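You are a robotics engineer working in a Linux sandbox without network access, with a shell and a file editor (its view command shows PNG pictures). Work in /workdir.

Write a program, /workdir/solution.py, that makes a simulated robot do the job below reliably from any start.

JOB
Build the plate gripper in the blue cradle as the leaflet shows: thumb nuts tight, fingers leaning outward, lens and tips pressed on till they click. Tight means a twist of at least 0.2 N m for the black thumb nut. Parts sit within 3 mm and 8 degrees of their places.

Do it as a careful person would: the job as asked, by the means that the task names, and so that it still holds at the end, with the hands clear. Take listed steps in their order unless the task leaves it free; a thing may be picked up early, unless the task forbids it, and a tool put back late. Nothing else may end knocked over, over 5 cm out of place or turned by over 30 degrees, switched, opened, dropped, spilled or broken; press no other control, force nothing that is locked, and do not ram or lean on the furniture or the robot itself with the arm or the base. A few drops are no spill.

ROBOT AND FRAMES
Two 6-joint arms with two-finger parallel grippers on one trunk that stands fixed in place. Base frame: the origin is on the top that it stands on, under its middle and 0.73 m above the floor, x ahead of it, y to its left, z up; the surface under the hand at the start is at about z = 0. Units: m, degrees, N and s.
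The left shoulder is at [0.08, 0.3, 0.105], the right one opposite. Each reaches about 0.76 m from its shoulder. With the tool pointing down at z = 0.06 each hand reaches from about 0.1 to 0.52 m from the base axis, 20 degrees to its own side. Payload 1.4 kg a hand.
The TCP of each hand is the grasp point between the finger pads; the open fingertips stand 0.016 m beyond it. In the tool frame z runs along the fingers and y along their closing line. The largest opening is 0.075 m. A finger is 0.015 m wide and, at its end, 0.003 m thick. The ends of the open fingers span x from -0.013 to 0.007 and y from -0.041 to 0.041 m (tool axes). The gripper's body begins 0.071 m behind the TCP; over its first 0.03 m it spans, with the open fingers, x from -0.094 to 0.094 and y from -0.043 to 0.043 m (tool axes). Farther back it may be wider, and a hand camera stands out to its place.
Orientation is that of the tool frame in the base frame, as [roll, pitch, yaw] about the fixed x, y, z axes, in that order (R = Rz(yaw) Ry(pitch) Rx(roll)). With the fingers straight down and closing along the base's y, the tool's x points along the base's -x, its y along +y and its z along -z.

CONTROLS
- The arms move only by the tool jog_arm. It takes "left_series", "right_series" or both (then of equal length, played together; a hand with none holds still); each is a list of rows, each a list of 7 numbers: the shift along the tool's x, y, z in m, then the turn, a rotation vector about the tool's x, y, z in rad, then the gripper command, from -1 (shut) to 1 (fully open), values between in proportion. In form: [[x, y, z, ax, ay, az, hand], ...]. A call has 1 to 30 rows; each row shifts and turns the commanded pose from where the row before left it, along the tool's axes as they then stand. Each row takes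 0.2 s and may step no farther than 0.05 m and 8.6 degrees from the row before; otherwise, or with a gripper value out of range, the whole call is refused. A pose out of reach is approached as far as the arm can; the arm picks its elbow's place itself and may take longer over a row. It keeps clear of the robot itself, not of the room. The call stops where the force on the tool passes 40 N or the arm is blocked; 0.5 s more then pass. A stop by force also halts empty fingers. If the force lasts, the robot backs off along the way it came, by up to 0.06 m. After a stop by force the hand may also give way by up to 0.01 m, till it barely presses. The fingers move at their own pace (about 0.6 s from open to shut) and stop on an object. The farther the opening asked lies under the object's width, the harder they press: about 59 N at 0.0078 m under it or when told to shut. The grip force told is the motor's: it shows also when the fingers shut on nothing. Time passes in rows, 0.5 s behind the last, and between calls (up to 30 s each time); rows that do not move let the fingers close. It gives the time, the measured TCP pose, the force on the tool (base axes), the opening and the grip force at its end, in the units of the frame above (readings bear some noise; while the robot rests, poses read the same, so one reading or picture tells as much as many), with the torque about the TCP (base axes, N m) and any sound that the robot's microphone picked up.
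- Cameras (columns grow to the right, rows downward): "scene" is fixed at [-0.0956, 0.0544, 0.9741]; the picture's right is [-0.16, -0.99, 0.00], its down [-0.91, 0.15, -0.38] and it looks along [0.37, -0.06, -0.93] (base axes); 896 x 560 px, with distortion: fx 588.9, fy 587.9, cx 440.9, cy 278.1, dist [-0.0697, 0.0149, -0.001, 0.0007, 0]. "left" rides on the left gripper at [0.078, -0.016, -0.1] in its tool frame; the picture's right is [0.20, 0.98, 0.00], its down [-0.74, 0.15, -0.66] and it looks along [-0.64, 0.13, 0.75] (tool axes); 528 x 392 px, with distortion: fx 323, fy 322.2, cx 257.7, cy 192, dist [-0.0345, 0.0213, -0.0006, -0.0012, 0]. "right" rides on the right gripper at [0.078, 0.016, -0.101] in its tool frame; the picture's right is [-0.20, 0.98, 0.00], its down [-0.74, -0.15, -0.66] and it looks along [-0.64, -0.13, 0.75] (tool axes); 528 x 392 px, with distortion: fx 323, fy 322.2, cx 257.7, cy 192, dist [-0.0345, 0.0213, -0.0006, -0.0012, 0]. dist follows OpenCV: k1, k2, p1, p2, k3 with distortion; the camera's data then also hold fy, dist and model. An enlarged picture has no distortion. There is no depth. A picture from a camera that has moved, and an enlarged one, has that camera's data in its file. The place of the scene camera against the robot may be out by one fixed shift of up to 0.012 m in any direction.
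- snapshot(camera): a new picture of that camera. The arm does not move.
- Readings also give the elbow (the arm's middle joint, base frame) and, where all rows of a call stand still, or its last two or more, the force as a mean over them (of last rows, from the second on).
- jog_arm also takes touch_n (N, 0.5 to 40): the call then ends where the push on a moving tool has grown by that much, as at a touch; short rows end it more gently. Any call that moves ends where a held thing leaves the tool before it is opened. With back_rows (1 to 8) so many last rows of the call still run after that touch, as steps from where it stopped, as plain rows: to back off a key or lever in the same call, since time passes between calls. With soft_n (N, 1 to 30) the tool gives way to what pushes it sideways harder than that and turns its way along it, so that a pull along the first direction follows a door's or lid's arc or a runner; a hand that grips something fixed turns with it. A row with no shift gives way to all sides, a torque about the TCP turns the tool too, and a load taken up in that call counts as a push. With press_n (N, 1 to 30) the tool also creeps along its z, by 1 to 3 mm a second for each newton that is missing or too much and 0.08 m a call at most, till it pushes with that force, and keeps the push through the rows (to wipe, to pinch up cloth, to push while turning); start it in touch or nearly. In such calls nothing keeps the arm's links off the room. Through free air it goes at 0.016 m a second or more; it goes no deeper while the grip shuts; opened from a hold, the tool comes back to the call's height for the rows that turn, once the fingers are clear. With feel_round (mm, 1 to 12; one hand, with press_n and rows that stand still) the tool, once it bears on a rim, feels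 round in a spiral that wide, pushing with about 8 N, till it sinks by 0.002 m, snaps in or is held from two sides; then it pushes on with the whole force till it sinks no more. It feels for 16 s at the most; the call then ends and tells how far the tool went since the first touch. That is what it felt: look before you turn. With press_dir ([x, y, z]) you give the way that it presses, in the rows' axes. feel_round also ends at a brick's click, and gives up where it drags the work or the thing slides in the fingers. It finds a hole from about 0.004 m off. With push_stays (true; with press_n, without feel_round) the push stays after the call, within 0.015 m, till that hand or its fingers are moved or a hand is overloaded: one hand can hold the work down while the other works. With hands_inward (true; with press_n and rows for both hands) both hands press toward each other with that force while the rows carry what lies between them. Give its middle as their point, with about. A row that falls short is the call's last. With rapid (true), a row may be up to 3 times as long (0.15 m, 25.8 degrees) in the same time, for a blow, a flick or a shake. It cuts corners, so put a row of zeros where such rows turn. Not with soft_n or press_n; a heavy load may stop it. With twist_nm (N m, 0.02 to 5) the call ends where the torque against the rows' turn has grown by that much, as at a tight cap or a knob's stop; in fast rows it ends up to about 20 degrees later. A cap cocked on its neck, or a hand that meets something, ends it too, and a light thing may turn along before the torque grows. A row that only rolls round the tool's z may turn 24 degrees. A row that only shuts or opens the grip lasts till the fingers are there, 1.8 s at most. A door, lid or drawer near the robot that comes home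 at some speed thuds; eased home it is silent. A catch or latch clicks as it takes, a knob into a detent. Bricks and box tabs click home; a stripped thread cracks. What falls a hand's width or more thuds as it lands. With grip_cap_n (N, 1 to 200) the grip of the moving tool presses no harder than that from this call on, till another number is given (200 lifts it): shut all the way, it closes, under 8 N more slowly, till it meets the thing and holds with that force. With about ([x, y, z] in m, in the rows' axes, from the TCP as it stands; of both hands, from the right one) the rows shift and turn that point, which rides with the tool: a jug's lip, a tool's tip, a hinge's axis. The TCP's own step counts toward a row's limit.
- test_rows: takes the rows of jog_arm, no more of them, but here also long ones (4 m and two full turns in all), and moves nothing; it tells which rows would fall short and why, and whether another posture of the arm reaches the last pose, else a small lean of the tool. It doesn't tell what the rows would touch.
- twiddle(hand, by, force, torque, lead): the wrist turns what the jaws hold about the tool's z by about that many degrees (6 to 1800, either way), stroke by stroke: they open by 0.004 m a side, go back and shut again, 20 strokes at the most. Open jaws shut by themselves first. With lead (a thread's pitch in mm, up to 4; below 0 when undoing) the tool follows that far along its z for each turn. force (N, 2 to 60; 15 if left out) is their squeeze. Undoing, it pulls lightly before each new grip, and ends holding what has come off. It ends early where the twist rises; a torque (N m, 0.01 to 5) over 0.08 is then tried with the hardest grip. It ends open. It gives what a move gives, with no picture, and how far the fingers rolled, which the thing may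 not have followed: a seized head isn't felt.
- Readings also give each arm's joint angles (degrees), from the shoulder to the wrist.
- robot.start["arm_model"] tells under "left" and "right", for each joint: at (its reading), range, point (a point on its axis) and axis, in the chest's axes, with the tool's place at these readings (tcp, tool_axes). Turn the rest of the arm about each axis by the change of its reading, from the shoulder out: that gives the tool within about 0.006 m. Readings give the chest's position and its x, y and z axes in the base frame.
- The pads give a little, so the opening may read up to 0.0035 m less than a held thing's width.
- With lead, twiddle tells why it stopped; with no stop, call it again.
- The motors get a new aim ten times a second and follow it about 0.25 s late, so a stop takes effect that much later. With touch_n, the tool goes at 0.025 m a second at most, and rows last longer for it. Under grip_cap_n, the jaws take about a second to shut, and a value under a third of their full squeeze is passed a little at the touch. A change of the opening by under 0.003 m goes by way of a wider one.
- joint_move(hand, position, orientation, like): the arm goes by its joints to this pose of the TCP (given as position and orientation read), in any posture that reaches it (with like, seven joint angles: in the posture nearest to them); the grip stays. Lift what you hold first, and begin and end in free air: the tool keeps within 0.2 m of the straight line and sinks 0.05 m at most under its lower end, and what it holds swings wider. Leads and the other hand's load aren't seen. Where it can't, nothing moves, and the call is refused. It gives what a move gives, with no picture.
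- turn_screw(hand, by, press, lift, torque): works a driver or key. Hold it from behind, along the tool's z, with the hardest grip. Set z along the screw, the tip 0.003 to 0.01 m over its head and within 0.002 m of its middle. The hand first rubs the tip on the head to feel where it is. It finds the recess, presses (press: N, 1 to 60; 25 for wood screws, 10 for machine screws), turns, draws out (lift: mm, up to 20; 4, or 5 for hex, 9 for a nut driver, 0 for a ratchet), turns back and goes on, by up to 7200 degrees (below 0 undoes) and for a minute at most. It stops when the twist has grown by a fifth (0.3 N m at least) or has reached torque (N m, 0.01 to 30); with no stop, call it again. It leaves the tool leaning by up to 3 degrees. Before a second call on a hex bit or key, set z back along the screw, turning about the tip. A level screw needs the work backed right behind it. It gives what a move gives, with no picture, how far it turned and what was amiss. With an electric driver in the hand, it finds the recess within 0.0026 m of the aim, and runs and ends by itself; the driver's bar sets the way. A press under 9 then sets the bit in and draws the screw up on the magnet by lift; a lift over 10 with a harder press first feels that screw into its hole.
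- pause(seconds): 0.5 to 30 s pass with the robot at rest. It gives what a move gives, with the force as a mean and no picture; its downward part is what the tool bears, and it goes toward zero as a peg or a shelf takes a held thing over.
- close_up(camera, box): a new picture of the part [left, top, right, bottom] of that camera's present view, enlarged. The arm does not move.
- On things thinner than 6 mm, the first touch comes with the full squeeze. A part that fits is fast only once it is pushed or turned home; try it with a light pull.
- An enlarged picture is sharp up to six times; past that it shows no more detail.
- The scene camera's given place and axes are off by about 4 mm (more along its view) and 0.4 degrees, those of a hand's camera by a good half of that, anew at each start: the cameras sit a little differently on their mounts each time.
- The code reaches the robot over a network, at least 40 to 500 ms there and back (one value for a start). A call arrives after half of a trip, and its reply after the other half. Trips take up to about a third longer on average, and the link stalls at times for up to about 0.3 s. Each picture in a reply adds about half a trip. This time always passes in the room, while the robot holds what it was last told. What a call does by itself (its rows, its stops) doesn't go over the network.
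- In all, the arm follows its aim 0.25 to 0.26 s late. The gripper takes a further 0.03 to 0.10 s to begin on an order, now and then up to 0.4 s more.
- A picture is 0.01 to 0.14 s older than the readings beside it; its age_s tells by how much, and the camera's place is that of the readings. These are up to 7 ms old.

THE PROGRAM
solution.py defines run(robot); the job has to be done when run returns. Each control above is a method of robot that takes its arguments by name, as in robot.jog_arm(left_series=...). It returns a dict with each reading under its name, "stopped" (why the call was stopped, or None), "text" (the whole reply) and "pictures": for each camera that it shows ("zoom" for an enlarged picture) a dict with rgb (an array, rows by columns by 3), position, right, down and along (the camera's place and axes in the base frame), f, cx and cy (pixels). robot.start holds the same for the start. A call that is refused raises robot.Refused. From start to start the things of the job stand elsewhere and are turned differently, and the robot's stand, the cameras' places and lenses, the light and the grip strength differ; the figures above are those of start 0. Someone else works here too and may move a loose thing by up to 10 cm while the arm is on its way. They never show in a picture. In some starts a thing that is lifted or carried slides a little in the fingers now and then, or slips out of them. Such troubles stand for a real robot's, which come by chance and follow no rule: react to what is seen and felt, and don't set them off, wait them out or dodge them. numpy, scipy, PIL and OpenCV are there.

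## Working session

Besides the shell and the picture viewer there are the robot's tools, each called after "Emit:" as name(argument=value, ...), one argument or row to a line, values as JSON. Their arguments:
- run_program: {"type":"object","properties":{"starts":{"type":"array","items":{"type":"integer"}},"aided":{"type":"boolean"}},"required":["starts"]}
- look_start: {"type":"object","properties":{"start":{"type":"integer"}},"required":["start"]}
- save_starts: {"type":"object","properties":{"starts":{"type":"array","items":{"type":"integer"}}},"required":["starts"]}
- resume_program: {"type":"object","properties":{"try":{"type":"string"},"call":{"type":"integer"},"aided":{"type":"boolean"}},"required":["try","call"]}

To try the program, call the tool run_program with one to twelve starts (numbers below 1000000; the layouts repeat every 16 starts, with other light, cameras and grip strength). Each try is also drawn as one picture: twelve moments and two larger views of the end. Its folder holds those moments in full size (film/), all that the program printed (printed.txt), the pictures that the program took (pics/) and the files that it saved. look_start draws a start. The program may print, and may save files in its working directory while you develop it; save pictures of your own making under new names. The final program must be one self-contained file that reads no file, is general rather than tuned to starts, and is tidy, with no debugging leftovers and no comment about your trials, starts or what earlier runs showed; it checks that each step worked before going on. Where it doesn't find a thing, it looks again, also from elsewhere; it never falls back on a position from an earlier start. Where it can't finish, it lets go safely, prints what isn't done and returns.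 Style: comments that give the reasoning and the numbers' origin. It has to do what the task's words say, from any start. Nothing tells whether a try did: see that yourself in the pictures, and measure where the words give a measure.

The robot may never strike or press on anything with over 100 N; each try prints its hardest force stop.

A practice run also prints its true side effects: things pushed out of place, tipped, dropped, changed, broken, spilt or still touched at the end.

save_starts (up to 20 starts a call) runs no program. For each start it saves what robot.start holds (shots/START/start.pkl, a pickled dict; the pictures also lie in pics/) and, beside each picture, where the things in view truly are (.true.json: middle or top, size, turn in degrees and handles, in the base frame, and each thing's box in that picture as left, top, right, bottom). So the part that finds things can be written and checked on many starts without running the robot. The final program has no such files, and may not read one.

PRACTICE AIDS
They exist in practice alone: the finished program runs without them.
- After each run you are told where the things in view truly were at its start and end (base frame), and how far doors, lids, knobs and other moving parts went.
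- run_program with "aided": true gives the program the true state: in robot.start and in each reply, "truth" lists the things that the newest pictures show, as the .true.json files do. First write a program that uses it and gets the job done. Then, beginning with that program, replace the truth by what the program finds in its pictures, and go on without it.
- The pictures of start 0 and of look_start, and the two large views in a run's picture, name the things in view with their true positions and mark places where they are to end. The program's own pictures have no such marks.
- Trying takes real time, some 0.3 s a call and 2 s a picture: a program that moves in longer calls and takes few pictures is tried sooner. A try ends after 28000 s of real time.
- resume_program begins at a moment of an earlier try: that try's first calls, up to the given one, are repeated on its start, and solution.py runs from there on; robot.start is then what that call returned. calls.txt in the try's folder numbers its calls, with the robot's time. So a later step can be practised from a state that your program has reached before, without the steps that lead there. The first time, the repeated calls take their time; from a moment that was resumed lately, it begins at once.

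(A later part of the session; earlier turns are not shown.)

```bash
cd /workdir; ls; ls runs | tail -20; wc -l src/*; cat dev/stub.sh; cat dev/far.py
```

```text
dev
final.py
pics
runs
shots
solution.py
src
start0
034_start13
035_start13
035_start29
035_start45
035_start61
036_start13
036_start29
036_start45
036_start61
037_start29
038_start13
038_start29
038_start45
038_start61
039_start13
039_start29
039_start45
039_start61
039_start77
039_start93
      0 src/__pycache__
    161 src/a_kin.py
    111 src/b_shape.py
    193 src/c_vision.py
     53 src/d_parts.py
    310 src/e_arm.py
     80 src/f_table.py
    111 src/g_kinds.py
    242 src/h_room.py
     15 src/head.txt
    223 src/i_survey.py
    160 src/j_plan.py
    347 src/k_hand.py
    389 src/l_build.py
   2395 total
#!/bin/bash
# stub.sh RESUME_PKL|None "stop kinds"
R=$1; [ "$R" != None ] && R="'$(ls /workdir/runs/$1)'"
cat > /workdir/solution.py <<F
import sys; sys.path[:0]=['/workdir/src','/workdir/dev']
from l_build import *
import hook,time,traceback
RESUME=$R
hook.STOP='$2'.split()
def run(robot):
    r=hook.Proxy(robot); t0=time.time(); c0=time.process_time()
    try:
        if RESUME: job=hook.load(RESUME)
        else:
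            job=Builder(r); job.survey(); hook.save(job,'survey')
        job.build(); job.withdraw(); print('undone',[k.name for k in job.undone()])
    except (Exception,SystemExit): log(traceback.format_exc()); print(traceback.format_exc()[-150:])
    import resource; print("MB",resource.getrusage(0).ru_maxrss>>10,"calls",r.n,'sim',r.t,'real',round(time.time()-t0),'cpu',round(time.process_time()-c0))
F
cd /workdir; python -c "import solution"; grep RESUME= solution.py
import sys; sys.path[:0]=['/workdir/src','/workdir/dev']
from l_build import *
import hook,time,traceback
def run(robot):
    r=hook.Proxy(robot)
    job=Builder(r); job.survey(); job.take_stock(); hook.save(job,'survey')
    far=lambda p:min(np.linalg.norm(p.T[:3,3]-a.base) for a in job.arms)
    for i in range(8):
        try:
            job.hunt(3)
            part=max(job.parts,key=far)
            if far(part)<.65 or i>5: break
            seat=job.cradle@flat(.04,0,0,.13)
            plan,direct=job.plan(part,seat)
            log('plan',part.kind.name,plan.arm.hand,plan.grasp.family,direct,plan.cost,far(part),plan.opening/MM); print(part.kind.name,plan.grasp.family,round(far(part),3))
            if direct: break
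            hook.save(job,'planned')
            if job.approach(plan): job.shift(plan)
        except Trouble as t:
            print('T',t); log('TROUBLE',t); hook.save(job,'trouble')
            if 'neither' in str(t): break
            job.failures+=[job.trying]*bool(job.trying); job.recover()
    job.withdraw()wc: src/__pycache__: Is a directory
```

```bash
cd /workdir; cat src/k_hand.py
```

```text
from j_plan import *  # build: skip


# ----------------------------------------------------------------------------
# Finding a part again, taking it up and putting it down
# ----------------------------------------------------------------------------

STILL_THERE = .33  # the score that confirms a part where it is expected
EMPTY = .003  # jaws that are closer than this hold nothing
STAR = np.r_[np.eye(3), -np.eye(3)]


def around(shape, T, margin):
    """Points that frame a shape in a picture."""
    return (move(T, shape.corners[::3])[:, None] + margin * STAR).reshape(-1, 3)


def finer(path):
    """The path with a posture put in between each two."""
    return [q for a, b in zip(path, path[1:]) for q in ((a + b) / 2, b)]


class Load:
    """A part in a hand. H is its pose in the tool frame; score is how well it fitted there."""

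    def __init__(self, arm, part, H, score):
        self.arm, self.part, self.kind, self.H, self.score = arm, part, part.kind, H, score

    @property
    def T(self):
        return self.arm.tool @ self.H


class Handler(Planner):
    def __init__(self, robot):
        super().__init__(robot)
        self.load = None
        self.trying = None  # the arm and the pose of its tool, for the step in hand
        self.leads, self.visited = {}, []  # where each kind was last missed; where parts have been looked for

    def use(self, arm):
        for other in self.arms:
            if other is not arm:
                self.park(other)

    def go(self, arm, T):
        """Travel to a pose of the tool, or as near to its lean as the arm gets."""
        goal = self.reach(arm, T)[0]
        if np.isnan(goal).any():
            raise NoWay("the %s hand cannot reach that far" % arm.hand)
        load = self.load
        self.travel(arm, goal, load and (load.kind, load.H), [load.part] if load else [])

    def lift(self, arm, height):
        path = self.rise(arm, arm.q, height)
        if path is None:
            raise Trouble("the %s hand cannot rise" % arm.hand)
        arm.follow(finer(path))

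    # -- looking for parts ---------------------------------------------------

    def lacking(self):
        return [kind for kind in KINDS.values() if self.missing(kind.name) > 0]

    def lose(self, part):
        """Note that a part is not where it was thought to be. What the old views show no longer holds."""
        self.parts.remove(part)
        self.leads[part.kind] = part.T[:3, 3] * [1, 1, 0]
        self.bare *= np.linalg.norm(GRID - self.leads[part.kind], axis=2) > .2
        self.views, self.visited = [], []

    def refresh(self, view):
        """Forget the loose parts that are not where they were, and look for all that are missing."""
        for part in [p for p in self.parts if not p.seat]:
            shape, others, distance = part.kind.shape, self.solids([part]), np.linalg.norm(part.T[:3, 3] - view.eye)
            if distance > .4 or self.hidden(move(part.T, shape.centre), view.eye[None], [part], .02)[0]:
                continue
            if Edges(view, shape, part.T, others).seen > .7:
                T, score, _ = search(view, shape, [part.T], .015, ON_TABLE, others)
                if score < STILL_THERE or coloured(view, part.kind, T, others) < .3:
                    log("gone", part.kind.name, part.T[:3, 3], score, coloured(view, part.kind, T, others))  # build: skip
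                    show(view, [(shape, T)], "gone")  # build: skip
                    self.lose(part)
                elif score > FOUND and distance < .28:
                    part.T, part.score = T, score
        self.find_parts([view])
        if self.lacking():
            self.views.append(view)
            self.bare += ground_map([view], "table")
        view.forget()

    def face(self, spot, used):
        """Bring a camera to the handiest view of a spot that is not from the places used. Returns its arm."""
        options = []
        for arm in self.arms:
            Q = self.viewpoints(arm, spot, (.2, .27, .35, .45), 0)
            eyes = (forward(arm.base, Q) @ arm.mount)[:, :3, 3]
            sight = eyes - spot
            cost = np.abs(Q - arm.q).sum(1) / 8 + np.abs(Q[:, 4]) + 8 * np.linalg.norm(sight, axis=1) - unit(sight)[:, 2]
            for eye in used:
                cost += 2 * (np.linalg.norm(eyes - eye, axis=1) < .08)
            options += zip(cost + 3 * self.hidden(spot + .01 * EZ, eyes), itertools.repeat(arm), Q)
        for _, arm, q in sorted(options, key=lambda option: option[0])[:12:3]:
            with contextlib.suppress(NoWay):
                self.use(arm)
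                arm.aim = 0.0
                self.travel(arm, q)
                return arm
        return None

    def next_spot(self):
        """Where to look: where a part was last, then at patches of its colour, then at what was seen least."""
        unseen = (self.on_table(GRID) / (1 + 20 * self.bare)).astype(np.float32)
        for blocks, T in self.blocks():
            for block in blocks:
                unseen *= block_distance(GRID, block, T) > .015
        room = cv2.dilate(cv2.blur(unseen, (3, 3)), np.ones((7, 7))).ravel()  # is there room for a part near by?
        leads, patches = [self.leads[kind] for kind in self.lacking() if kind in self.leads], []
        for view, kind in itertools.product(self.views[::-1], self.lacking()):
            for size, u, whole in self.strangers(view, kind.colour):
                spot = view.ground(u, kind.height / 2)
                merit = room[np.abs(GRID - spot).sum(2).argmin()] + .5 * (kind.colour != "plain")  # shadows are plain too
                if kind.patch[0] < size / MM < kind.patch[1] and merit > .4:
                    patches.append((merit + .2 * whole - np.linalg.norm(spot - view.eye), spot))
        for spot in leads + [spot for _, spot in sorted(patches, key=lambda patch: -patch[0])]:
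            if all(np.linalg.norm((spot - v)[:2]) > .04 for v in self.visited):
                return spot
        for v in self.visited:
            unseen *= .2 + .8 * (np.linalg.norm(GRID - v, axis=2) > .07)
        centres = [(self.cradle[:3, 3], .45, .1)] + [(lead, .15, 1) for lead in leads]
        unseen *= sum(weight * np.exp(-(np.linalg.norm(GRID - c, axis=2) / reach) ** 2) for c, reach, weight in centres)
        return GRID[np.unravel_index(cv2.GaussianBlur(unseen, (0, 0), .025 / CELL).argmax(), unseen.shape)]

    def hunt(self, looks):
        """Look for the missing parts. Any place may hold the tallest of them, and the hands keep above that."""
        try:
            for _ in range(looks):
                if self.lacking():
                    self.floor = max(kind.height for kind in self.lacking())
                    self.look_at(self.next_spot())
        finally:
            self.floor = 0.0

    def take_stock(self):
        """Find the parts that the survey missed, and look again at those that it saw only faintly."""
        self.hunt(10)
        for part in list(self.parts):
            if part in self.parts and part.kind.colour == "plain" and part.score < FOUND + .06:
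                self.look_at(move(part.T, part.kind.shape.centre))
        self.hunt(6)

    def look_at(self, spot):
        """Search a wide view and a close-up of a spot."""
        log("hunt", [k.name for k in self.lacking()], spot)  # build: skip
        self.visited.append(spot)
        arm = self.face(spot, [view.eye for view in self.views])
        if arm:
            view = arm.look()
            self.refresh(view)
            show(view, self.solids(), "lookat")  # build: skip
            if self.lacking():
                view = arm.look(spot + .06 * STAR)
                self.find_parts([view])
                show(view, self.solids(), "lookclose")  # build: skip

    def locate(self, arm, part):
        """Measure a part in a close-up; False if it is not there."""
        kind, others = part.kind, self.solids([part])
        view = arm.look(around(kind.shape, part.T, .008))
        poses = [part.upright]
        if kind.period:
            poses += list(shifted(turned(kind, move(part.T, kind.shape.centre)), part.upright[2, 3] * EZ))
        T, score, _ = search(view, kind.shape, poses, .01, loose(10, .15 if part.seat else .8, .3, 10), others)
        log("locate", kind.name, six(gap(part.T, kind.twin(T, part.T))), score)  # build: skip
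        show(view, [(kind.shape, T)], "locate")  # build: skip
        if score > STILL_THERE:
            part.T = kind.twin(level(T, (part.T if part.seat else T)[2, 3]), part.T)
        return score > STILL_THERE

    # -- taking and leaving --------------------------------------------------

    def approach(self, plan):
        """Hover over the part and measure it. False if it, or what stands round it, is not as the plan had it."""
        arm, part, kind = plan.arm, plan.part, plan.part.kind
        planned, tool = part.T, part.T @ plan.grasp.G
        self.trying = arm, tool
        self.use(arm)
        arm.aim = plan.opening
        over = rise_over(kind, planned, tool)
        heights = np.r_[np.linspace(max(over, LOOK_HEIGHT * tool[2, 2] ** 2), over, 4), max(over, LOOK_HEIGHT)]
        hovers = shifted(tool, np.outer(heights, EZ))
        free = self.clearance(arm, self.reach(arm, hovers), plan.opening) > .003
        hidden = self.hidden(planned[:3, 3] + kind.height / 4 * EZ, (hovers @ arm.mount)[:, :3, 3], [part])
        self.go(arm, hovers[np.argmax(2 * free - hidden) if free.any() else 3])
        self.refresh(arm.look())
        if part in self.parts and not self.locate(arm, part):
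            self.lose(part)
        if part not in self.parts or np.abs(move(part.T, kind.ends) - move(planned, kind.ends)).max() > .006:
            return False
        return self.ratings(arm, part, part.upright, [plan.grasp], [plan.space], over)[0][0] < np.inf

    def take(self, plan):
        """Grip the part under the hand, and measure it in the jaws."""
        arm, part, kind, G = plan.arm, plan.part, plan.part.kind, plan.grasp.G
        goal = part.T @ G
        over = shifted(goal, (rise_over(kind, part.T, goal) - .003) * EZ)
        arm.settle(over, np.zeros(3), (plan.space / MM / 2.5, 4, 1.5, 3), 8, .1)
        arm.follow(arm.line(shifted(goal, .001 * EZ), 5 * MM))
        tolerance = np.array([1.2, .9, .8, min(2, 2 * kind.swing / DEG)]) * (1 + shakiness(arm.q) / 2)
        arm.settle(goal, np.zeros(3), tolerance, 12, .1)
        log("at grasp", six(gap(goal, arm.tool)), arm.force)  # build: skip
        if arm.tool[2, 3] - goal[2, 3] > .003:
            raise Trouble("the jaws came down on something beside the %s" % kind.title)
        H = inv(arm.tool) @ part.T
        H = shifted(H, -move(H, G[:3, 3])[1] * EY)  # the jaws bring it to their middle
        self.grip(arm, kind, plan.grasp)
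        view = arm.look(around(kind.shape, arm.tool @ H, .004))
        T, score, _ = fit([view], kind.shape, view.tool @ H, loose(1, .5, .7, 2), (8, 5, 3, 2, 1.3, .9), self.solids([part]))
        log("in hand", six(gap(view.tool @ H, T)), score)  # build: skip
        show(view, [(kind.shape, T), (jaws(round(arm.width, 4)), view.tool)], "hand")  # build: skip
        if score < STILL_THERE:
            raise Trouble("the %s does not lie in the jaws as it should" % kind.title)
        self.load = Load(arm, part, inv(view.tool) @ T, score)
        arm.weight, arm.burden = kind.weight, move(self.load.H, kind.shape.centre)
        self.bare += 2 * (block_distance(GRID, kind.blocks[0], part.T) < .03)
        self.visited.append(part.T[:3, 3])  # the old views still show it there
        if part.upright[2, 3]:
            self.lift(arm, kind.clear + .004)
        self.trying = arm, plan.target @ G

    def pinch(self, plan):
        """Lift the part under the hand in a light, slanting pinch. It turns square to the pads as it comes free.

        The lower jaw bears on the table with 2 N while they shut, or the upper one would ride over the part.
        """
        arm, part, goal = plan.arm, plan.part, plan.part.T @ plan.grasp.G
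        arm.follow(arm.line(shifted(goal, rise_over(part.kind, part.T, goal) * EZ), 5 * MM))
        path = arm.line(shifted(goal, -.002 * EZ), 4 * MM)
        bearing = np.clip(np.arange(-len(path), 4) / 2 + .5, 0, 1)
        arm.follow(path + path[-1:] * 4, np.outer(bearing, -2 * EZ), TIP_Z * EZ, False)
        log("at pinch", six(gap(goal, arm.tool)), arm.force)  # build: skip
        self.grip(arm, part.kind, plan.grasp, 12)
        H = inv(arm.tool) @ part.T
        square = np.cross(H[:3, 2], unit(H[:3, 2] * [1, 0, 1]))
        H = nudge(H, move(H, .8 * part.kind.height * EZ), np.r_[0, 0, 0, square])
        self.load = Load(arm, part, shifted(H, -move(H, .8 * part.kind.height * EZ)[1] * EY), FOUND + .2)
        self.visited.append(part.T[:3, 3])
        self.lift(arm, .03)

    def shift(self, plan):
        """Bring the part under the hand to a handier spot."""
        if plan.grasp in plan.part.kind.pinches:
            self.pinch(plan)
            self.put_back()
        else:
            self.take(plan)
            self.set_down(plan.target, plan.release)

    def grip(self, arm, kind, grasp, force=200):
        arm.grip(0.0, grip_cap_n=force)
        log("gripped", arm.width / MM, grasp.width / MM, arm.reply[arm.hand + "_finger_force"])  # build: skip
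        if not -.005 < arm.width - grasp.width < .003 + .015 * abs(arm.tool[2, 1]):  # slanting pads meet it sooner
            raise Trouble("the jaws closed to %.0f mm on the %s" % (arm.width / MM, kind.title))

    def watch_load(self, view, downs=(0, .002, .005), swings=(0, -5, 5, -12, 12)):
        """Measure the part in the hand again: it may have slid down (m), or swung about the closing line (degrees)."""
        load, tool = self.load, view.tool
        shape, before = load.kind.shape, tool @ load.H
        T, score, _ = fit([view], shape, before, loose(.4, .4, .7, 1))
        if score < .85 * load.score or np.abs(move(T, shape.corners) - move(before, shape.corners)).max() > .8 * MM:
            for down, swing in itertools.product(downs, swings):
                start = shifted(tool @ pose(spin(1, swing * DEG)) @ load.H, -down * EZ)
                other, better, _ = fit([view], shape, start, loose(2, 3, 5, 3), (8, 5, 3, 2, 1.3, .9))
                if better > score + .03:
                    T, score = other, better
        log("load", six(gap(before, T)), score, load.score)  # build: skip
        if len(downs) > 3: show(view, [(shape, T), (shape, before)], "load")  # build: skip
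        if score < .55 * load.score or load.arm.width < EMPTY:
            show(view, [(shape, T)], "shifted")  # build: skip
            raise Trouble("the %s has shifted in the jaws" % load.kind.title)
        load.H = inv(tool) @ T

    def let_go(self, opening):
        """Open, and rise till the fingertips are over the part and the camera sees it."""
        arm, part = self.load.arm, self.load.part
        part.T, self.load = self.load.T, None
        arm.release(opening)
        self.lift(arm, max(rise_over(part.kind, part.T, arm.tool), .03))

    def set_down(self, target, opening):
        load, arm = self.load, self.load.arm
        self.go(arm, shifted(target, .02 * EZ) @ inv(load.H))
        self.watch_load(arm.look(around(load.kind.shape, load.T, .006)))
        arm.follow(arm.line(shifted(target, -.001 * EZ) @ inv(load.H), 3 * MM))
        self.let_go(opening)
        load.part.T = level(load.part.T)

    def put_back(self):
        """Put the load on bare table. It may have shifted in the jaws; a small lean it puts right by itself."""
        load, arm = self.load, self.load.arm
        opening = min(arm.width + .01, FULL_OPENING)
        with contextlib.suppress(Trouble):
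            self.watch_load(arm.look(around(load.kind.shape, load.T, .025)), np.arange(0, .025, .004), range(-36, 37, 9))
        spots = np.reshape(list(self.spots(load.part, np.arccos(-load.H[2, 2]))), (-1, 1, 4, 4))
        upright = (spots @ flat(0, 0, np.arange(0, 360, 30) * DEG)).reshape(-1, 4, 4)
        for lean in (0, 5, -5, 10, -10, 15, -15):  # about the closing line
            targets = upright @ pose(rot(lean * DEG * load.H[1, :3]))
            Q = arm.solve(shifted(targets, .03 * EZ) @ inv(load.H), 8 * DEG)
            costs = np.abs(Q - arm.q).sum(1) + 2 * np.abs(Q[:, 4])
            for i in np.argsort(costs)[:60]:
                low = self.clearance(arm, arm.solve(targets[i] @ inv(load.H)), opening, skip=[load.part])
                if low > 0 and self.clearance(arm, Q[i], opening, skip=[load.part]) > .02:
                    log("put back", lean, targets[i][:3, 3], Q[i] / DEG)  # build: skip
                    self.go(arm, forward(arm.base, Q[i]))
                    return self.lower(targets[i])
        raise Trouble("there is no place to put the %s down" % load.kind.title)

    def lower(self, target):
        """Lower the load toward a pose on the table, step by step till it stays behind, and let it go."""
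        load, arm = self.load, self.load.arm
        for height in np.arange(load.T[2, 3] - .006, -.02, -.004):
            arm.follow(arm.line(shifted(target, height * EZ) @ inv(load.H), 3 * MM))
            log("  lowering", height / MM, load.T[2, 3] / MM, arm.force)  # build: skip
            if load.T[2, 3] > height + .004:
                break
        self.let_go(min(arm.width + .01, FULL_OPENING))
        load.part.T = level(load.part.T)

    def recover(self):
        """After a trouble: free the hands, note a part that has fallen, and put down one that is still held."""
        load = self.load
        if load and load.arm.width < EMPTY:
            log("recover: lost", load.kind.name, load.T[:3, 3])  # build: skip
            show(load.arm.look(), [(load.kind.shape, load.T)], "lost")  # build: skip
            load.part.T, load.arm.weight, self.load = load.T, 0.0, None
            self.lose(load.part)
        for arm in self.arms:
            if not arm.synced:
                arm.sync()
            holding = self.load and self.load.arm is arm
            if not holding and arm.aim < arm.width - EMPTY:
                arm.release(min(arm.width + .01, FULL_OPENING))
            if holding or self.clearance(arm, arm.q, arm.width)[0] < .015:
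                with contextlib.suppress(Trouble):  # as far as it goes
                    self.lift(arm, .04)
        if self.load:
            self.put_back()
```

```bash
cd /workdir; for s in 13 29 45 93; do echo == $s; grep -n -A14 "^plan\|at pinch" runs/039_start$s/log.txt | cut -c1-220 | head -50; done
```

```text
== 13
16:102 329 at pinch [-2.82  0.13 -2.78 -0.13  0.78  0.25] [-6.   -0.96  1.06]
17-103 331 gripped 16.30 17.00 12.90
18-104 332 NEWKEYS {'stopped in row 5 (right hand)': 'the held thing left the tool; the commanded pose is now the measured one'}
19-104 332 STOPPED stopped in row 5 (right hand): the held thing left the tool; the commanded pose is now the measured one
20-104 332 TROUBLE stopped in row 5 (right hand): the held thing left the tool; the commanded pose is now the measured one
21-104 332 recover: lost tip [ 0.76 -0.13  0.01]
22-106 334 hunt ['tip'] [ 0.76 -0.13  0.  ]
23-109 339 hunt ['tip'] [ 0.71 -0.22  0.  ]
24-112 347 hunt ['tip'] [ 0.6  -0.11  0.  ]
== 29
11:97 316 at pinch [-3.13 -1.56 -4.5  -0.27  0.88 -0.2 ] [-3.06 -0.86  3.36]
12-98 318 gripped 15.10 17.00 14.20
13-100 321 load [  9.78  -9.04   8.25  -2.09 -28.03 -19.96] 0.19 0.62
14-100 321 put back 5 [ 0.62 -0.18  0.  ] [11.82 36.97 85.59  5.22  3.35  5.27]
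15-103 336   lowering 27.79 32.69 [-0.3  0.3  0.6]
== 45
8:92 306 at pinch [ 0.23 -0.64 -2.35  0.09 -0.    0.22] [0.48 0.27 2.72]
9-93 308 gripped 18.40 17.00 10.70
10-94 310 NEWKEYS {'stopped in row 8 (right hand)': 'the held thing left the tool; the commanded pose is now the measured one'}
11-94 310 STOPPED stopped in row 8 (right hand): the held thing left the tool; the commanded pose is now the measured one
12-94 310 TROUBLE stopped in row 8 (right hand): the held thing left the tool; the commanded pose is now the measured one
13-94 310 recover: lost tip [ 0.75 -0.13  0.01]
14-97 314 hunt ['tip'] [ 0.75 -0.13  0.  ]
15-100 321 hunt ['tip'] [ 0.69 -0.22  0.  ]
16-103 328 hunt ['tip'] [ 0.77 -0.09  0.  ]
17-106 345 TROUBLE neither hand can bring the finger tip to its place
== 93
18:116 355 at pinch [-1.85  0.75 -2.99 -0.16  0.9   0.22] [-1.66 -0.34  3.85]
19-117 357 gripped 16.20 17.00 8.30
20-119 359 load [ -3.9   -2.29  -1.87 -15.91   7.42   1.48] 0.42 0.62
21-119 359 put back 10 [ 0.66 -0.14  0.  ] [12.03 46.22 72.67  4.93 -1.81 20.91]
22-120 366 NEWKEYS {'stopped in row 5 (right hand)': 'the held thing left the tool; the commanded pose is now the measured one'}
23-120 366 STOPPED stopped in row 5 (right hand): the held thing left the tool; the commanded pose is now the measured one
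24-120 366 TROUBLE stopped in row 5 (right hand): the held thing left the tool; the commanded pose is now the measured one
25-120 366 recover: lost tip [ 0.75 -0.14  0.02]
26-123 370 hunt ['finger', 'tip'] [ 0.52 -0.14 -0.  ]
27-126 377 hunt ['finger', 'tip'] [ 0.75 -0.14  0.  ]
28-129 386 hunt ['finger', 'tip'] [ 0.69 -0.11  0.03]
```

```bash
cd /workdir; cat src/e_arm.py src/g_kinds.py
```

```text
from d_parts import *  # build: skip


class Trouble(Exception):
    """A step did not work; the text says what was seen or felt."""


class NoWay(Trouble):
    """A move was not made, or not to its end, for want of reach or room."""


# ----------------------------------------------------------------------------
# One arm. Its readings are off by a fixed angle in each joint, by some play and
# by some sag, all of which calibrate() finds. Its joints stay behind their
# command by their friction, so each command is set ahead by a lag that is
# learnt on the way.
# ----------------------------------------------------------------------------

STIFFNESS = np.array([80, 80, 80, 10, 10, 10.])  # N m / rad: torque read against lag, pressing on the table
SCATTER = np.array([.22, .15, .2, .12, .12, .12]) * DEG  # of where a joint stops: its friction varies along its way
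FULL_OPENING = .075
ROW_SHIFT, ROW_TURN = .04, 7.5 * DEG  # safely under the limits of a row
PICTURE = np.array([528, 392])
SHIFT_ONLY = np.diag([1., 1, 1, 0, 0, 0])


class Arm:
    # Rows: joint offsets, play, sag for each metre of lever, twist of the camera's mount, shift of the base.
    PRIOR = np.outer([0, 1, 0, 0, 0], np.array([.17, .05, .05, .08, .15, .1]) * DEG)
    SPREAD = np.array([np.array([1.5, 1, 1, 4, 1.5, 1.5]) * DEG, np.full(6, .06 * DEG),
                       np.array([.01, 1, 1, 2, 2, .01]) * DEG, [.5 * MM] * 3 + [.25 * DEG] * 3, np.full(6, .03)])

    def __init__(self, robot, hand):
        self.robot, self.hand, self.told_base, self.reply = robot, hand, BASES[hand], robot.start
        self.side = 1 if hand == "left" else -1
        self.lens = robot.start["pictures"][hand]
        self.told_mount = inv(read_pose(robot.start, hand)) @ camera_pose(self.lens)
        self.mount, self.errors = self.told_mount, self.PRIOR.copy()
        self.command = self.home = self.read = inverse(self.told_base, read_pose(robot.start, hand))
        self.aim, self.synced, self.clicked = FULL_OPENING, False, False
        # How far each joint stays behind its command, going up and going down: on average, and where it last stopped.
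        self.lags = np.outer(BOTH, [.45, .8, .9, .65, .7, .55]) * DEG
        self.last_way, self.last_lag = np.zeros(6), np.zeros(6)
        self.weight, self.burden = 0.0, np.zeros(3)  # of what it holds, and where that lies in the tool frame

    # -- where it is ---------------------------------------------------------

    @property
    def base(self):
        return self.told_base + self.errors[4, :3]

    @property
    def width(self):
        return self.reply[self.hand + "_grip_width"]

    @property
    def force(self):
        return np.array(self.reply.get(self.hand + "_mean force", self.reply[self.hand + "_wrist_force"]))

    def levers(self, q):
        """How far the hand sinks for each radian of each joint."""
        T, points, axes = chain(self.base, q)
        middle = points[..., 5:, :] + .06 * T[..., None, :3, 2]
        return -np.cross(axes, middle - points)[..., 2]

    def terms(self, read, command):
        """What the first three rows of the errors are multiplied with."""
        return np.array([np.ones(6), -np.tanh((command - read) / (.3 * DEG)), self.levers(read)])

    def true(self, read, command):
        return read + (self.errors[:3] * self.terms(read, command)).sum(0)

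    def as_read(self, q):
        return q - self.errors[0] - self.errors[2] * self.levers(q)

    @property
    def q(self):
        return self.true(self.read, self.command)

    @property
    def tool(self):
        return forward(self.base, self.q)

    @property
    def camera_in_tool(self):
        return nudge(self.mount, np.zeros(3), self.errors[3])

    def solve(self, T, margin=3 * DEG):
        """Joint angles for tool poses; NaN where a joint would come within the margin of its end."""
        q = inverse(self.base, T)
        read = q - self.errors[0]
        ok = ((read > LIMITS[:, 0] + margin) & (read < LIMITS[:, 1] - margin)).all(-1)
        ok &= q[..., 1] > -35 * DEG  # farther back, the elbow leaves the room that the cameras have seen
        return np.where(ok[..., None], q, np.nan)

    # -- moving --------------------------------------------------------------

    def take(self, reply, swung=True):
        """Note a reply. Unless it was swung, the first joint's motor only wanders in its play, and the arm stays."""
        before, self.reply, self.read = self.read, reply, inverse(self.told_base, read_pose(reply, self.hand))
        if not swung and abs(self.read[0] - before[0]) < .3 * DEG:
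            self.read[0] = before[0]
        self.clicked |= any(word in str(reply.get("heard")) for word in ("snap", "click"))

    def sync(self):
        """Rows only add to the commanded pose; a move by the joints sets it to a known one."""
        T = forward(self.told_base, self.read)
        angles = Rotation.from_matrix(T[:3, :3]).as_euler("xyz", degrees=True)
        self.command, self.synced = self.read, True
        try:
            self.take(self.robot.joint_move(hand=self.hand, position=T[:3, 3].tolist(), orientation=angles.tolist()))
        except self.robot.Refused:
            self.synced = False

    def send(self, commands, **options):
        """Play joint commands as rows. Returns the trouble that cut the call short, if one did."""
        path = [self.command]
        for q in np.reshape(commands, (-1, 6)).clip(LIMITS[:, 0] + .4 * DEG, LIMITS[:, 1] - .4 * DEG):
            d = gap(forward(self.base, path[-1]), forward(self.base, q))
            size = max(np.linalg.norm(d[:3]) / ROW_SHIFT, np.linalg.norm(d[3:]) / ROW_TURN,
                       np.abs(q - path[-1]).max() / (1.2 * ROW_TURN))
            path += list(np.linspace(path[-1], q, int(size) + 2)[1:])
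        T = forward(self.base, path)
        grip = float(np.clip(2 * self.aim / FULL_OPENING - 1, -1, 1))
        rows = [np.r_[d[:3, 3], rotvec(d[:3, :3])].round(8).tolist() + [grip] for d in inv(T[:-1]) @ T[1:]]
        for i in range(0, len(rows), 30):
            reply = self.robot.jog_arm(**{self.hand + "_series": rows[i:i + 30]}, **options)
            self.take(reply, np.ptp(path, axis=0)[0] > .05 * DEG or abs(self.width - reply[self.hand + "_grip_width"]) > MM)
            self.command = path[min(i + 30, len(rows))]
            hook.moved(self, path[i:i + 31])  # build: skip
            if self.reply["stopped"] or any("out of reach" in key for key in self.reply):
                self.command, self.synced = self.read, False
                return Trouble(self.reply["stopped"]) if self.reply["stopped"] else NoWay("the arm fell short")
        return None

    def pushing(self, q, force, point):
        """How far the commands must lead the joints for a force (base axes) at a point of the tool."""
        return force @ jacobian(self.base, q, move(forward(self.base, q), point))[:3] / STIFFNESS

    def holding(self, q):
        """The command that would hold a posture if there were no friction."""
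        return self.as_read(q) + self.pushing(q, self.weight * EZ, self.burden)

    def lag(self, way):
        """The lag for joints that go up (1) or down (-1); for those at rest (0), the middle of their friction."""
        return self.lags.mean(0) + way * (self.lags[0] - self.lags[1]) / 2

    def play(self, commands, way, rest, **options):
        """Send commands. With a rest, wait for the slow wrist, then ease off so that no joint creeps on."""
        before = self.q
        stopped = self.send(commands + (commands[-1:] * 2 + [rest] if rest is not None else commands[-1:]), **options)
        if stopped:
            raise stopped
        if rest is None:
            self.last_way = np.zeros(6)
            return
        lag, moved = commands[-1] - self.holding(self.q), np.abs(self.q - before) > .12 * DEG
        most = way * self.lag(way) + 1.3 * DEG  # beyond that, something other than friction holds the joint
        self.last_lag = np.where(way != 0, way * np.minimum(way * lag + ~moved * .1 * DEG, most), self.last_lag)
        self.last_way = np.where(way != 0, way, self.last_way)
        self.lags += .2 * (lag - self.lags) * (np.array(BOTH)[:, None] == way) * (moved & (way * lag < most))

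    def follow(self, path, forces=None, point=np.zeros(3), ease=True, **options):
        """Go through true joint angles, one a row, pushing with the forces (base axes) at a point of the tool."""
        last, way, commands = self.q, np.zeros(6), []
        for i, q in enumerate(path):
            moved = np.abs(q - last) > .1 * DEG
            way, last = np.where(moved, np.sign(q - last), way), np.where(moved, q, last)
            commands.append(self.holding(q) + self.lag(way) + (0 if forces is None else self.pushing(q, forces[i], point)))
        self.play(commands, way, self.holding(path[-1]) + self.lag(0) if ease else None, **options)

    def shove(self, step):
        """Turn some joints by small angles; the others keep their command and stay put."""
        way, goal = np.sign(step), self.holding(self.q + step)
        lag = np.where(way == self.last_way, self.last_lag, self.lag(way))
        self.play([np.where(way, goal + lag, self.command)], way, np.where(way, goal + self.lag(0), self.command))

    def line(self, T, step=8 * MM):
        """Postures on the straight way to a pose, one a row."""
        start = self.tool
        d = gap(start, T)
        rows = int(max(np.linalg.norm(d[:3]) / step, np.linalg.norm(d[3:]) / (4 * DEG))) + 1
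        Q = self.solve(np.array([blend(start, T, (i + 1) / rows) for i in range(rows)]), .5 * DEG)
        if np.isnan(Q).any():
            raise NoWay("the %s hand cannot reach that far" % self.hand)
        return list(Q)

    def miss(self, T, point, tolerance):
        """The way to the pose T at a point of the tool, and the joints' effect, both in units of the tolerance.

        The tolerance is level and in height (mm), and of tilt and yaw (degrees). All but the height count as
        they will be when the shoulder has put the height right.
        """
        tool, scale = self.tool, np.array(tolerance)[[0, 0, 1, 2, 2, 3]] * np.repeat([MM, DEG], 3)
        way = np.r_[move(T, point) - move(tool, point), gap(tool, T)[3:]]
        J, rest = jacobian(self.base, self.q, move(tool, point)), np.eye(6)
        rest[:, 2] -= J[:, 1] / J[2, 1] - np.eye(6)[2]
        return rest @ way / scale, rest @ J / scale[:, None]

    def within(self, T, point, tolerance):
        way = self.miss(T, point, tolerance)[0]
        return max(np.hypot(*way[:2]), abs(way[2]), np.hypot(*way[3:5]), abs(way[5])) < 1

    def settle(self, T, point, tolerance, tries, easing=0.0):
        """Bring the tool to the pose T. Every joint that moves adds its scatter, so few are moved.

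        The tolerance grows by the share easing with each try.
        """
        if np.linalg.norm(gap(self.tool, T)[:3]) > 7 * MM:
            self.follow(self.line(T, 5 * MM))
        for i in range(tries):
            if self.within(T, point, np.multiply(tolerance, 1 + i * easing)):
                break
            way, J = self.miss(T, point, tolerance)
            if max(abs(way[2]), np.hypot(*way[3:5]), abs(way[5])) > 1:  # these first; the wrist trims the rest later
                way[:2], J[:2] = way[:2] / 3, J[:2] / 3
            options = []
            for chosen in itertools.product((0, 1), repeat=6):
                A = J * chosen
                step = np.linalg.solve(A.T @ A + np.eye(6) / (2 * DEG) ** 2, A.T @ way)
                options.append((np.sum((way - A @ step) ** 2) + np.sum((A * SCATTER) ** 2), step))
            step = min(options, key=lambda option: option[0])[1]
            log("    trim", way, step / DEG)  # build: skip
            if not step.any():
                break
            self.shove(step)

    def grip(self, aim, **options):
        self.aim = aim
        return self.send([self.command], **options)

    def release(self, aim):
        """Open, and stop pushing and carrying, so that the hand stays where it is."""
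        self.aim, self.weight = aim, 0.0
        self.send([self.holding(self.q) + self.lag(0)] * 2)

    # -- looking -------------------------------------------------------------

    def look(self, points=None, least=88):
        """The hand camera's view, enlarged round the points if there are any."""
        box = np.r_[0, 0, PICTURE]
        if points is not None:
            X = move(inv(self.tool @ self.camera_in_tool), points)
            u = X[:, :2] / np.maximum(X[:, 2:], .01) * self.lens["f"] + [self.lens["cx"], self.lens["cy"]]
            u = u.clip(0, PICTURE)
            size = PICTURE * np.clip(((np.ptp(u, axis=0) + 24) / PICTURE).max(), least / PICTURE[0], 1)
            corner = ((u.min(0) + u.max(0) - size) / 2).clip(0, PICTURE - size)
            box = np.r_[corner, corner + size]
        picture = self.robot.close_up(camera=self.hand, box=[int(round(b)) for b in box])["pictures"]["zoom"]
        return HandView(self, picture)


class HandView(View):
    """A hand camera's view, with the readings that it was taken at."""

    def __init__(self, arm, picture):
        super().__init__(picture, np.eye(4))
        self.arm, self.command, self.jaws = arm, arm.command, jaws(round(arm.width, 4), rails=True)
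        self.read = np.r_[arm.read[0], inverse(arm.told_base, camera_pose(picture) @ inv(arm.told_mount))[1:]]
        self.renew()

    def renew(self):
        self.tool = forward(self.arm.base, self.arm.true(self.read, self.command))
        self.place(self.tool @ self.arm.camera_in_tool, [(self.jaws, self.tool)])
        return self


class Sighting:
    """The cradle's pose as a hand camera saw it."""

    def __init__(self, view, T, information):
        self.arm, self.read, self.terms = view.arm, view.read, view.arm.terms(view.read, view.command)
        self.seen = view.to_camera @ T
        J = jacobian(self.arm.base, view.read, T[:3, 3])
        noise = np.linalg.inv(information + loose(50, 50, 20, 20)) + np.linalg.inv(loose(.15, .2, .1, .05))
        self.weight = np.linalg.inv(noise + J @ J.T * (.05 * DEG) ** 2)


def calibrate(arms, sightings, cradle):
    """Fit the arms' errors and the cradle's pose: it is fixed, and flat on the table."""
    n = Arm.PRIOR.size
    prior = np.r_[np.ones(3), np.tile(Arm.SPREAD.ravel(), len(arms)) ** -2]
    for turn in range(5):
        H = np.diag(prior)
        g = prior * np.concatenate([np.zeros(3)] + [(arm.errors - Arm.PRIOR).ravel() for arm in arms])
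        for i, arm in enumerate(arms):  # at the start the fingertips lie within some 3 mm of their reading
            q, J = arm.true(arm.home, arm.home), np.zeros((3, len(prior)))
            p = forward(arm.base, q)[:3, 3]
            columns = [jacobian(arm.base, q, p) * t for t in arm.terms(arm.home, arm.home)]
            J[:, 3 + n * i:3 + n * (i + 1)] = np.hstack(columns + [0 * SHIFT_ONLY, SHIFT_ONLY])[:3]
            H += J.T @ J / .003 ** 2
            g += J.T @ (p - forward(arm.told_base, arm.home)[:3, 3]) / .003 ** 2
        for s in sightings:
            q = s.read + (s.arm.errors[:3] * s.terms).sum(0)
            tool = forward(s.arm.base, q)
            T = tool @ s.arm.camera_in_tool @ s.seen
            Jq, R = jacobian(s.arm.base, q, T[:3, 3]), tool[:3, :3]
            Jm = np.block([[R, np.cross(R.T, T[:3, 3] - tool[:3, 3]).T], [0 * R, R]])
            J, first = np.zeros((6, len(prior))), 3 + n * arms.index(s.arm)
            J[[0, 1, 5], [0, 1, 2]] = -1
            J[:, first:first + n] = np.hstack([Jq * t for t in s.terms] + [Jm, SHIFT_ONLY])
            r = gap(cradle, T)
            W = s.weight / (1 + (turn > 1) * r @ s.weight @ r / 20)  # a bad fit counts for little
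            H += J.T @ W @ J
            g += J.T @ W @ r
        x = -np.linalg.solve(H, g)
        cradle = flat(*(cradle[:2, 3] + x[:2]), yaw_of(cradle) + x[2])
        for arm, dx in zip(arms, x[3:].reshape(len(arms), *Arm.PRIOR.shape)):
            arm.errors = arm.errors + dx
    return cradle
from f_table import *  # build: skip


# ----------------------------------------------------------------------------
# What the leaflet says about each kind of part, and how to hold it
# ----------------------------------------------------------------------------

DOWN = np.diag([-1.0, 1.0, -1.0])
TIP_Z = 14.5 * MM  # the fingertips meet the table with the TCP this high
ALONG, ACROSS, ANY, FINE = (0, 180), (90, 270), range(0, 360, 15), range(0, 360, 6)
TILTS = (-12, 0, 8, 16, 24, 32, 40, 48)
# Close by the arm's base the tool leans outward, to keep the camera off the shoulder. Far out a part is taken
# by its top, with the tool nearly level; at the very end of the reach also rolled, to keep the camera off the table.
OUTWARD, STEEP, BANKS = (-20, -26, -32), (48, 52, 56, 60, 64), (-40, -30, -20, -10, 10, 20, 30, 40)
TOPS = {"motor": (0, 26, 28, ALONG), "housing": (0, 16, 52, ALONG), "disc": (0, 9, 28, ACROSS), "slider": (9, 24, 12, ALONG),
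        "cover": (0, 13, 22, FINE), "nut": (0, 9, 25, FINE), "lens": (0, 5.5, 22, FINE), "finger": (14, 54.5, 7.9, FINE),
        "tip": (0, 10.5, 17, FINE)}
WEIGHTS = {"motor": 1.6, "housing": 3.5, "cover": 1.4}  # N, by the wrist's reading; the rest weigh too little to matter

# The root of the area that a part covers in a picture, in mm at its distance: least and most.
PATCHES = {"motor": (25, 90), "housing": (35, 220), "disc": (12, 45), "slider": (14, 70), "cover": (35, 220),
           "nut": (12, 40), "lens": (9, 35), "finger": (12, 75), "tip": (8, 30)}


class Grasp:
    """A pose of the tool in a part's frame. Grasps of one family differ only by the part's symmetry."""

    def __init__(self, G, width, cost, family, fits):
        self.G, self.width, self.cost, self.family, self.fits = G, width, cost, family, fits


class Kind:
    """grips: (x of the middle, height of the fingertips, width, headings, cost, fit for mounting), in mm.

    A heading is the direction from the hand's camera to the fingers; they close
    across it and may tilt about their closing line. seats: (x, z, yaw) in the
    frame of the part below. entry and clear: how far over its seat the part's
    close fit begins, and where it is clear of all that is below; rest: where
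    a thread or a catch stops it.
    """

    def __init__(self, name, title, colour, period, grips, below, seats, entry, clear=0, rest=0):
        self.name, self.title, self.colour, self.shape = name, title, colour, SHAPES[name]
        self.period, self.below, self.entry, self.clear = period, below, entry * MM, max(entry, clear) * MM
        self.seats = [flat(x * MM, 0, yaw * DEG, z * MM) for x, z, yaw in seats]
        self.blocks = blocks_of(HOUSING_BLOCKS if name == "housing" else self.shape.lofts)
        self.rest, self.weight, self.patch = rest * MM, WEIGHTS.get(name, 0.0), PATCHES[name]
        self.height = self.shape.corners[:, 2].max()
        self.ends = np.outer(BOTH, EX) * self.shape.corners[:, 0].max() * (.8 if period else 0)
        self.swing = min(MM / max(self.ends[0, 0], 1e-9), 5 * DEG)  # the yaw that moves its ends by 1 mm
        self.grasps = self.grasps_of(grips, TILTS, (0,))
        top = [(*TOPS[name], 1, False)]
        self.stretches = self.grasps_of(grips, OUTWARD + STEEP[1:], (0,)) + self.grasps_of(top, STEEP, (0,))
        self.pinches = self.grasps_of(top, STEEP, BANKS)

    def grasps_of(self, grips, tilts, banks):
        grasps = []
        for (x, z, width, headings, cost, fits), tilt, bank in itertools.product(grips, tilts, banks):
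            s, c = np.sin(tilt * DEG), np.cos(tilt * DEG)
            pad = np.array([(5 * s - 1) * MM, 0, TIP_Z - (6 if bank else 4) * MM])  # on the part's axis
            low = (TIP_Z - pad[2]) * c + max((6.7 * MM - pad[0]) * s, (-6 * MM - pad[0]) * s)  # down to the lowest corner
            low += max((width / 2 + 11) * s * abs(np.sin(bank * DEG)) + 1 - z, 0) * MM  # rolled, one open jaw hangs lower
            for heading in headings:
                R = spin(2, heading * DEG) @ spin(1, -tilt * DEG) @ DOWN @ spin(2, bank * DEG)
                G = pose(R, np.array([x * MM, 0, z * MM + low]) - R @ pad)
                family = (x, z, width, bank, tilt, heading % self.period if self.period else 0)
                grasps.append(Grasp(G, width * MM, cost + ((tilt - 6) / 22) ** 2 + (bank / 15) ** 2, family, fits))
        return grasps

    def twin(self, T, like):
        """Of the poses that the part's symmetry makes alike, the one nearest to like."""
        turn = yaw_of(inv(T) @ like)
        period = self.period * DEG
        return T @ flat(0, 0, np.round(turn / period) * period if period else turn)


def blocks_of(lofts):
    """A box or an upright cylinder round each solid loft: middle, half sizes and corner radius."""
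    blocks = []
    for sections, sign, _ in lofts:
        points = np.concatenate(sections) * MM
        half = np.ptp(points, axis=0) / 2
        if sign > 0:
            blocks.append([*(points.min(0) + half), *half, half[0] if len(sections[0]) in (16, 32) else 0])
    return np.array(blocks)


HOUSING_BLOCKS = (
    [box(0, 180, 52, 0, 8)] + [box(0, 132, 8.2, 8, 17, y=21.9 * s) for s in BOTH]
    + [box(0, 132, 4.1, 17, 24.4, y=24 * s) for s in BOTH] + [box(78 * s, 24, 52, 8, 24.4) for s in BOTH]
    + [peg(78 * s, 5.6, 24.4, 40.2) for s in BOTH])

KINDS = {kind.name: kind for kind in (  # in the leaflet's order
    Kind("motor", "drive motor", "plain", 180,
         [(0, 19, 28, ALONG, 0, True), (0, 19, 44, ACROSS, .2, True)], "cradle", [(0, 8, 0)], 14),
    Kind("housing", "housing", "plain", 180,
         [(x, 8, 52, ALONG, abs(x) / 20, x == 0) for x in (0, 30, -30)], "cradle", [(0, 42, 0)], 7.2, 16.2),
    Kind("disc", "crank disc", "gold", 180, [(0, 1.8, 32, ANY, 0, True)], "motor", [(0, 42, 0)], 8.2),
    Kind("slider", "jaw slider", "red", 360,
         [(9, 9.5, 16, ALONG, 0, True), (9, 9.5, 14, ACROSS, .1, True)],
         "housing", [(23.5, 17, 0), (-23.5, 17, 180)], 7.4),
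    Kind("cover", "cover", "plain", 180, [(0, 8.5, 22, ANY, 0, True)], "housing", [(0, 24.4, 0)], 15.8, 26.6),
    Kind("nut", "thumb nut", "black", 0, [(0, 5, 25, ANY, 0, True)], "housing", [(78, 30.4, 0), (-78, 30.4, 0)], 9.8, rest=6.6),
    Kind("lens", "lamp lens", "green", 0, [(0, 2.5, 22, ANY, 0, True)], "cover", [(0, 20, 0)], 7.2, rest=3.5),
    Kind("finger", "finger", "plain", 360,
         [(0, 5, 24, ALONG, 0, True), (7, 25, 13.9, ALONG, .8, True), (14, 54.5, 7.9, ANY, 2, False)],
         "slider", [(9, 22, 0)], 12),
    Kind("tip", "finger tip", "orange", 0, [(0, 2.5, 17, ANY, 0, True)], "finger", [(14, 52.6, 0)], 11.3, rest=4),
)}
CRADLE_BLOCKS = blocks_of(CRADLE.lofts[:7])
NEEDED = {"motor": 1, "housing": 1, "disc": 1, "slider": 2, "cover": 1, "nut": 2, "lens": 1, "finger": 2, "tip": 2}
```

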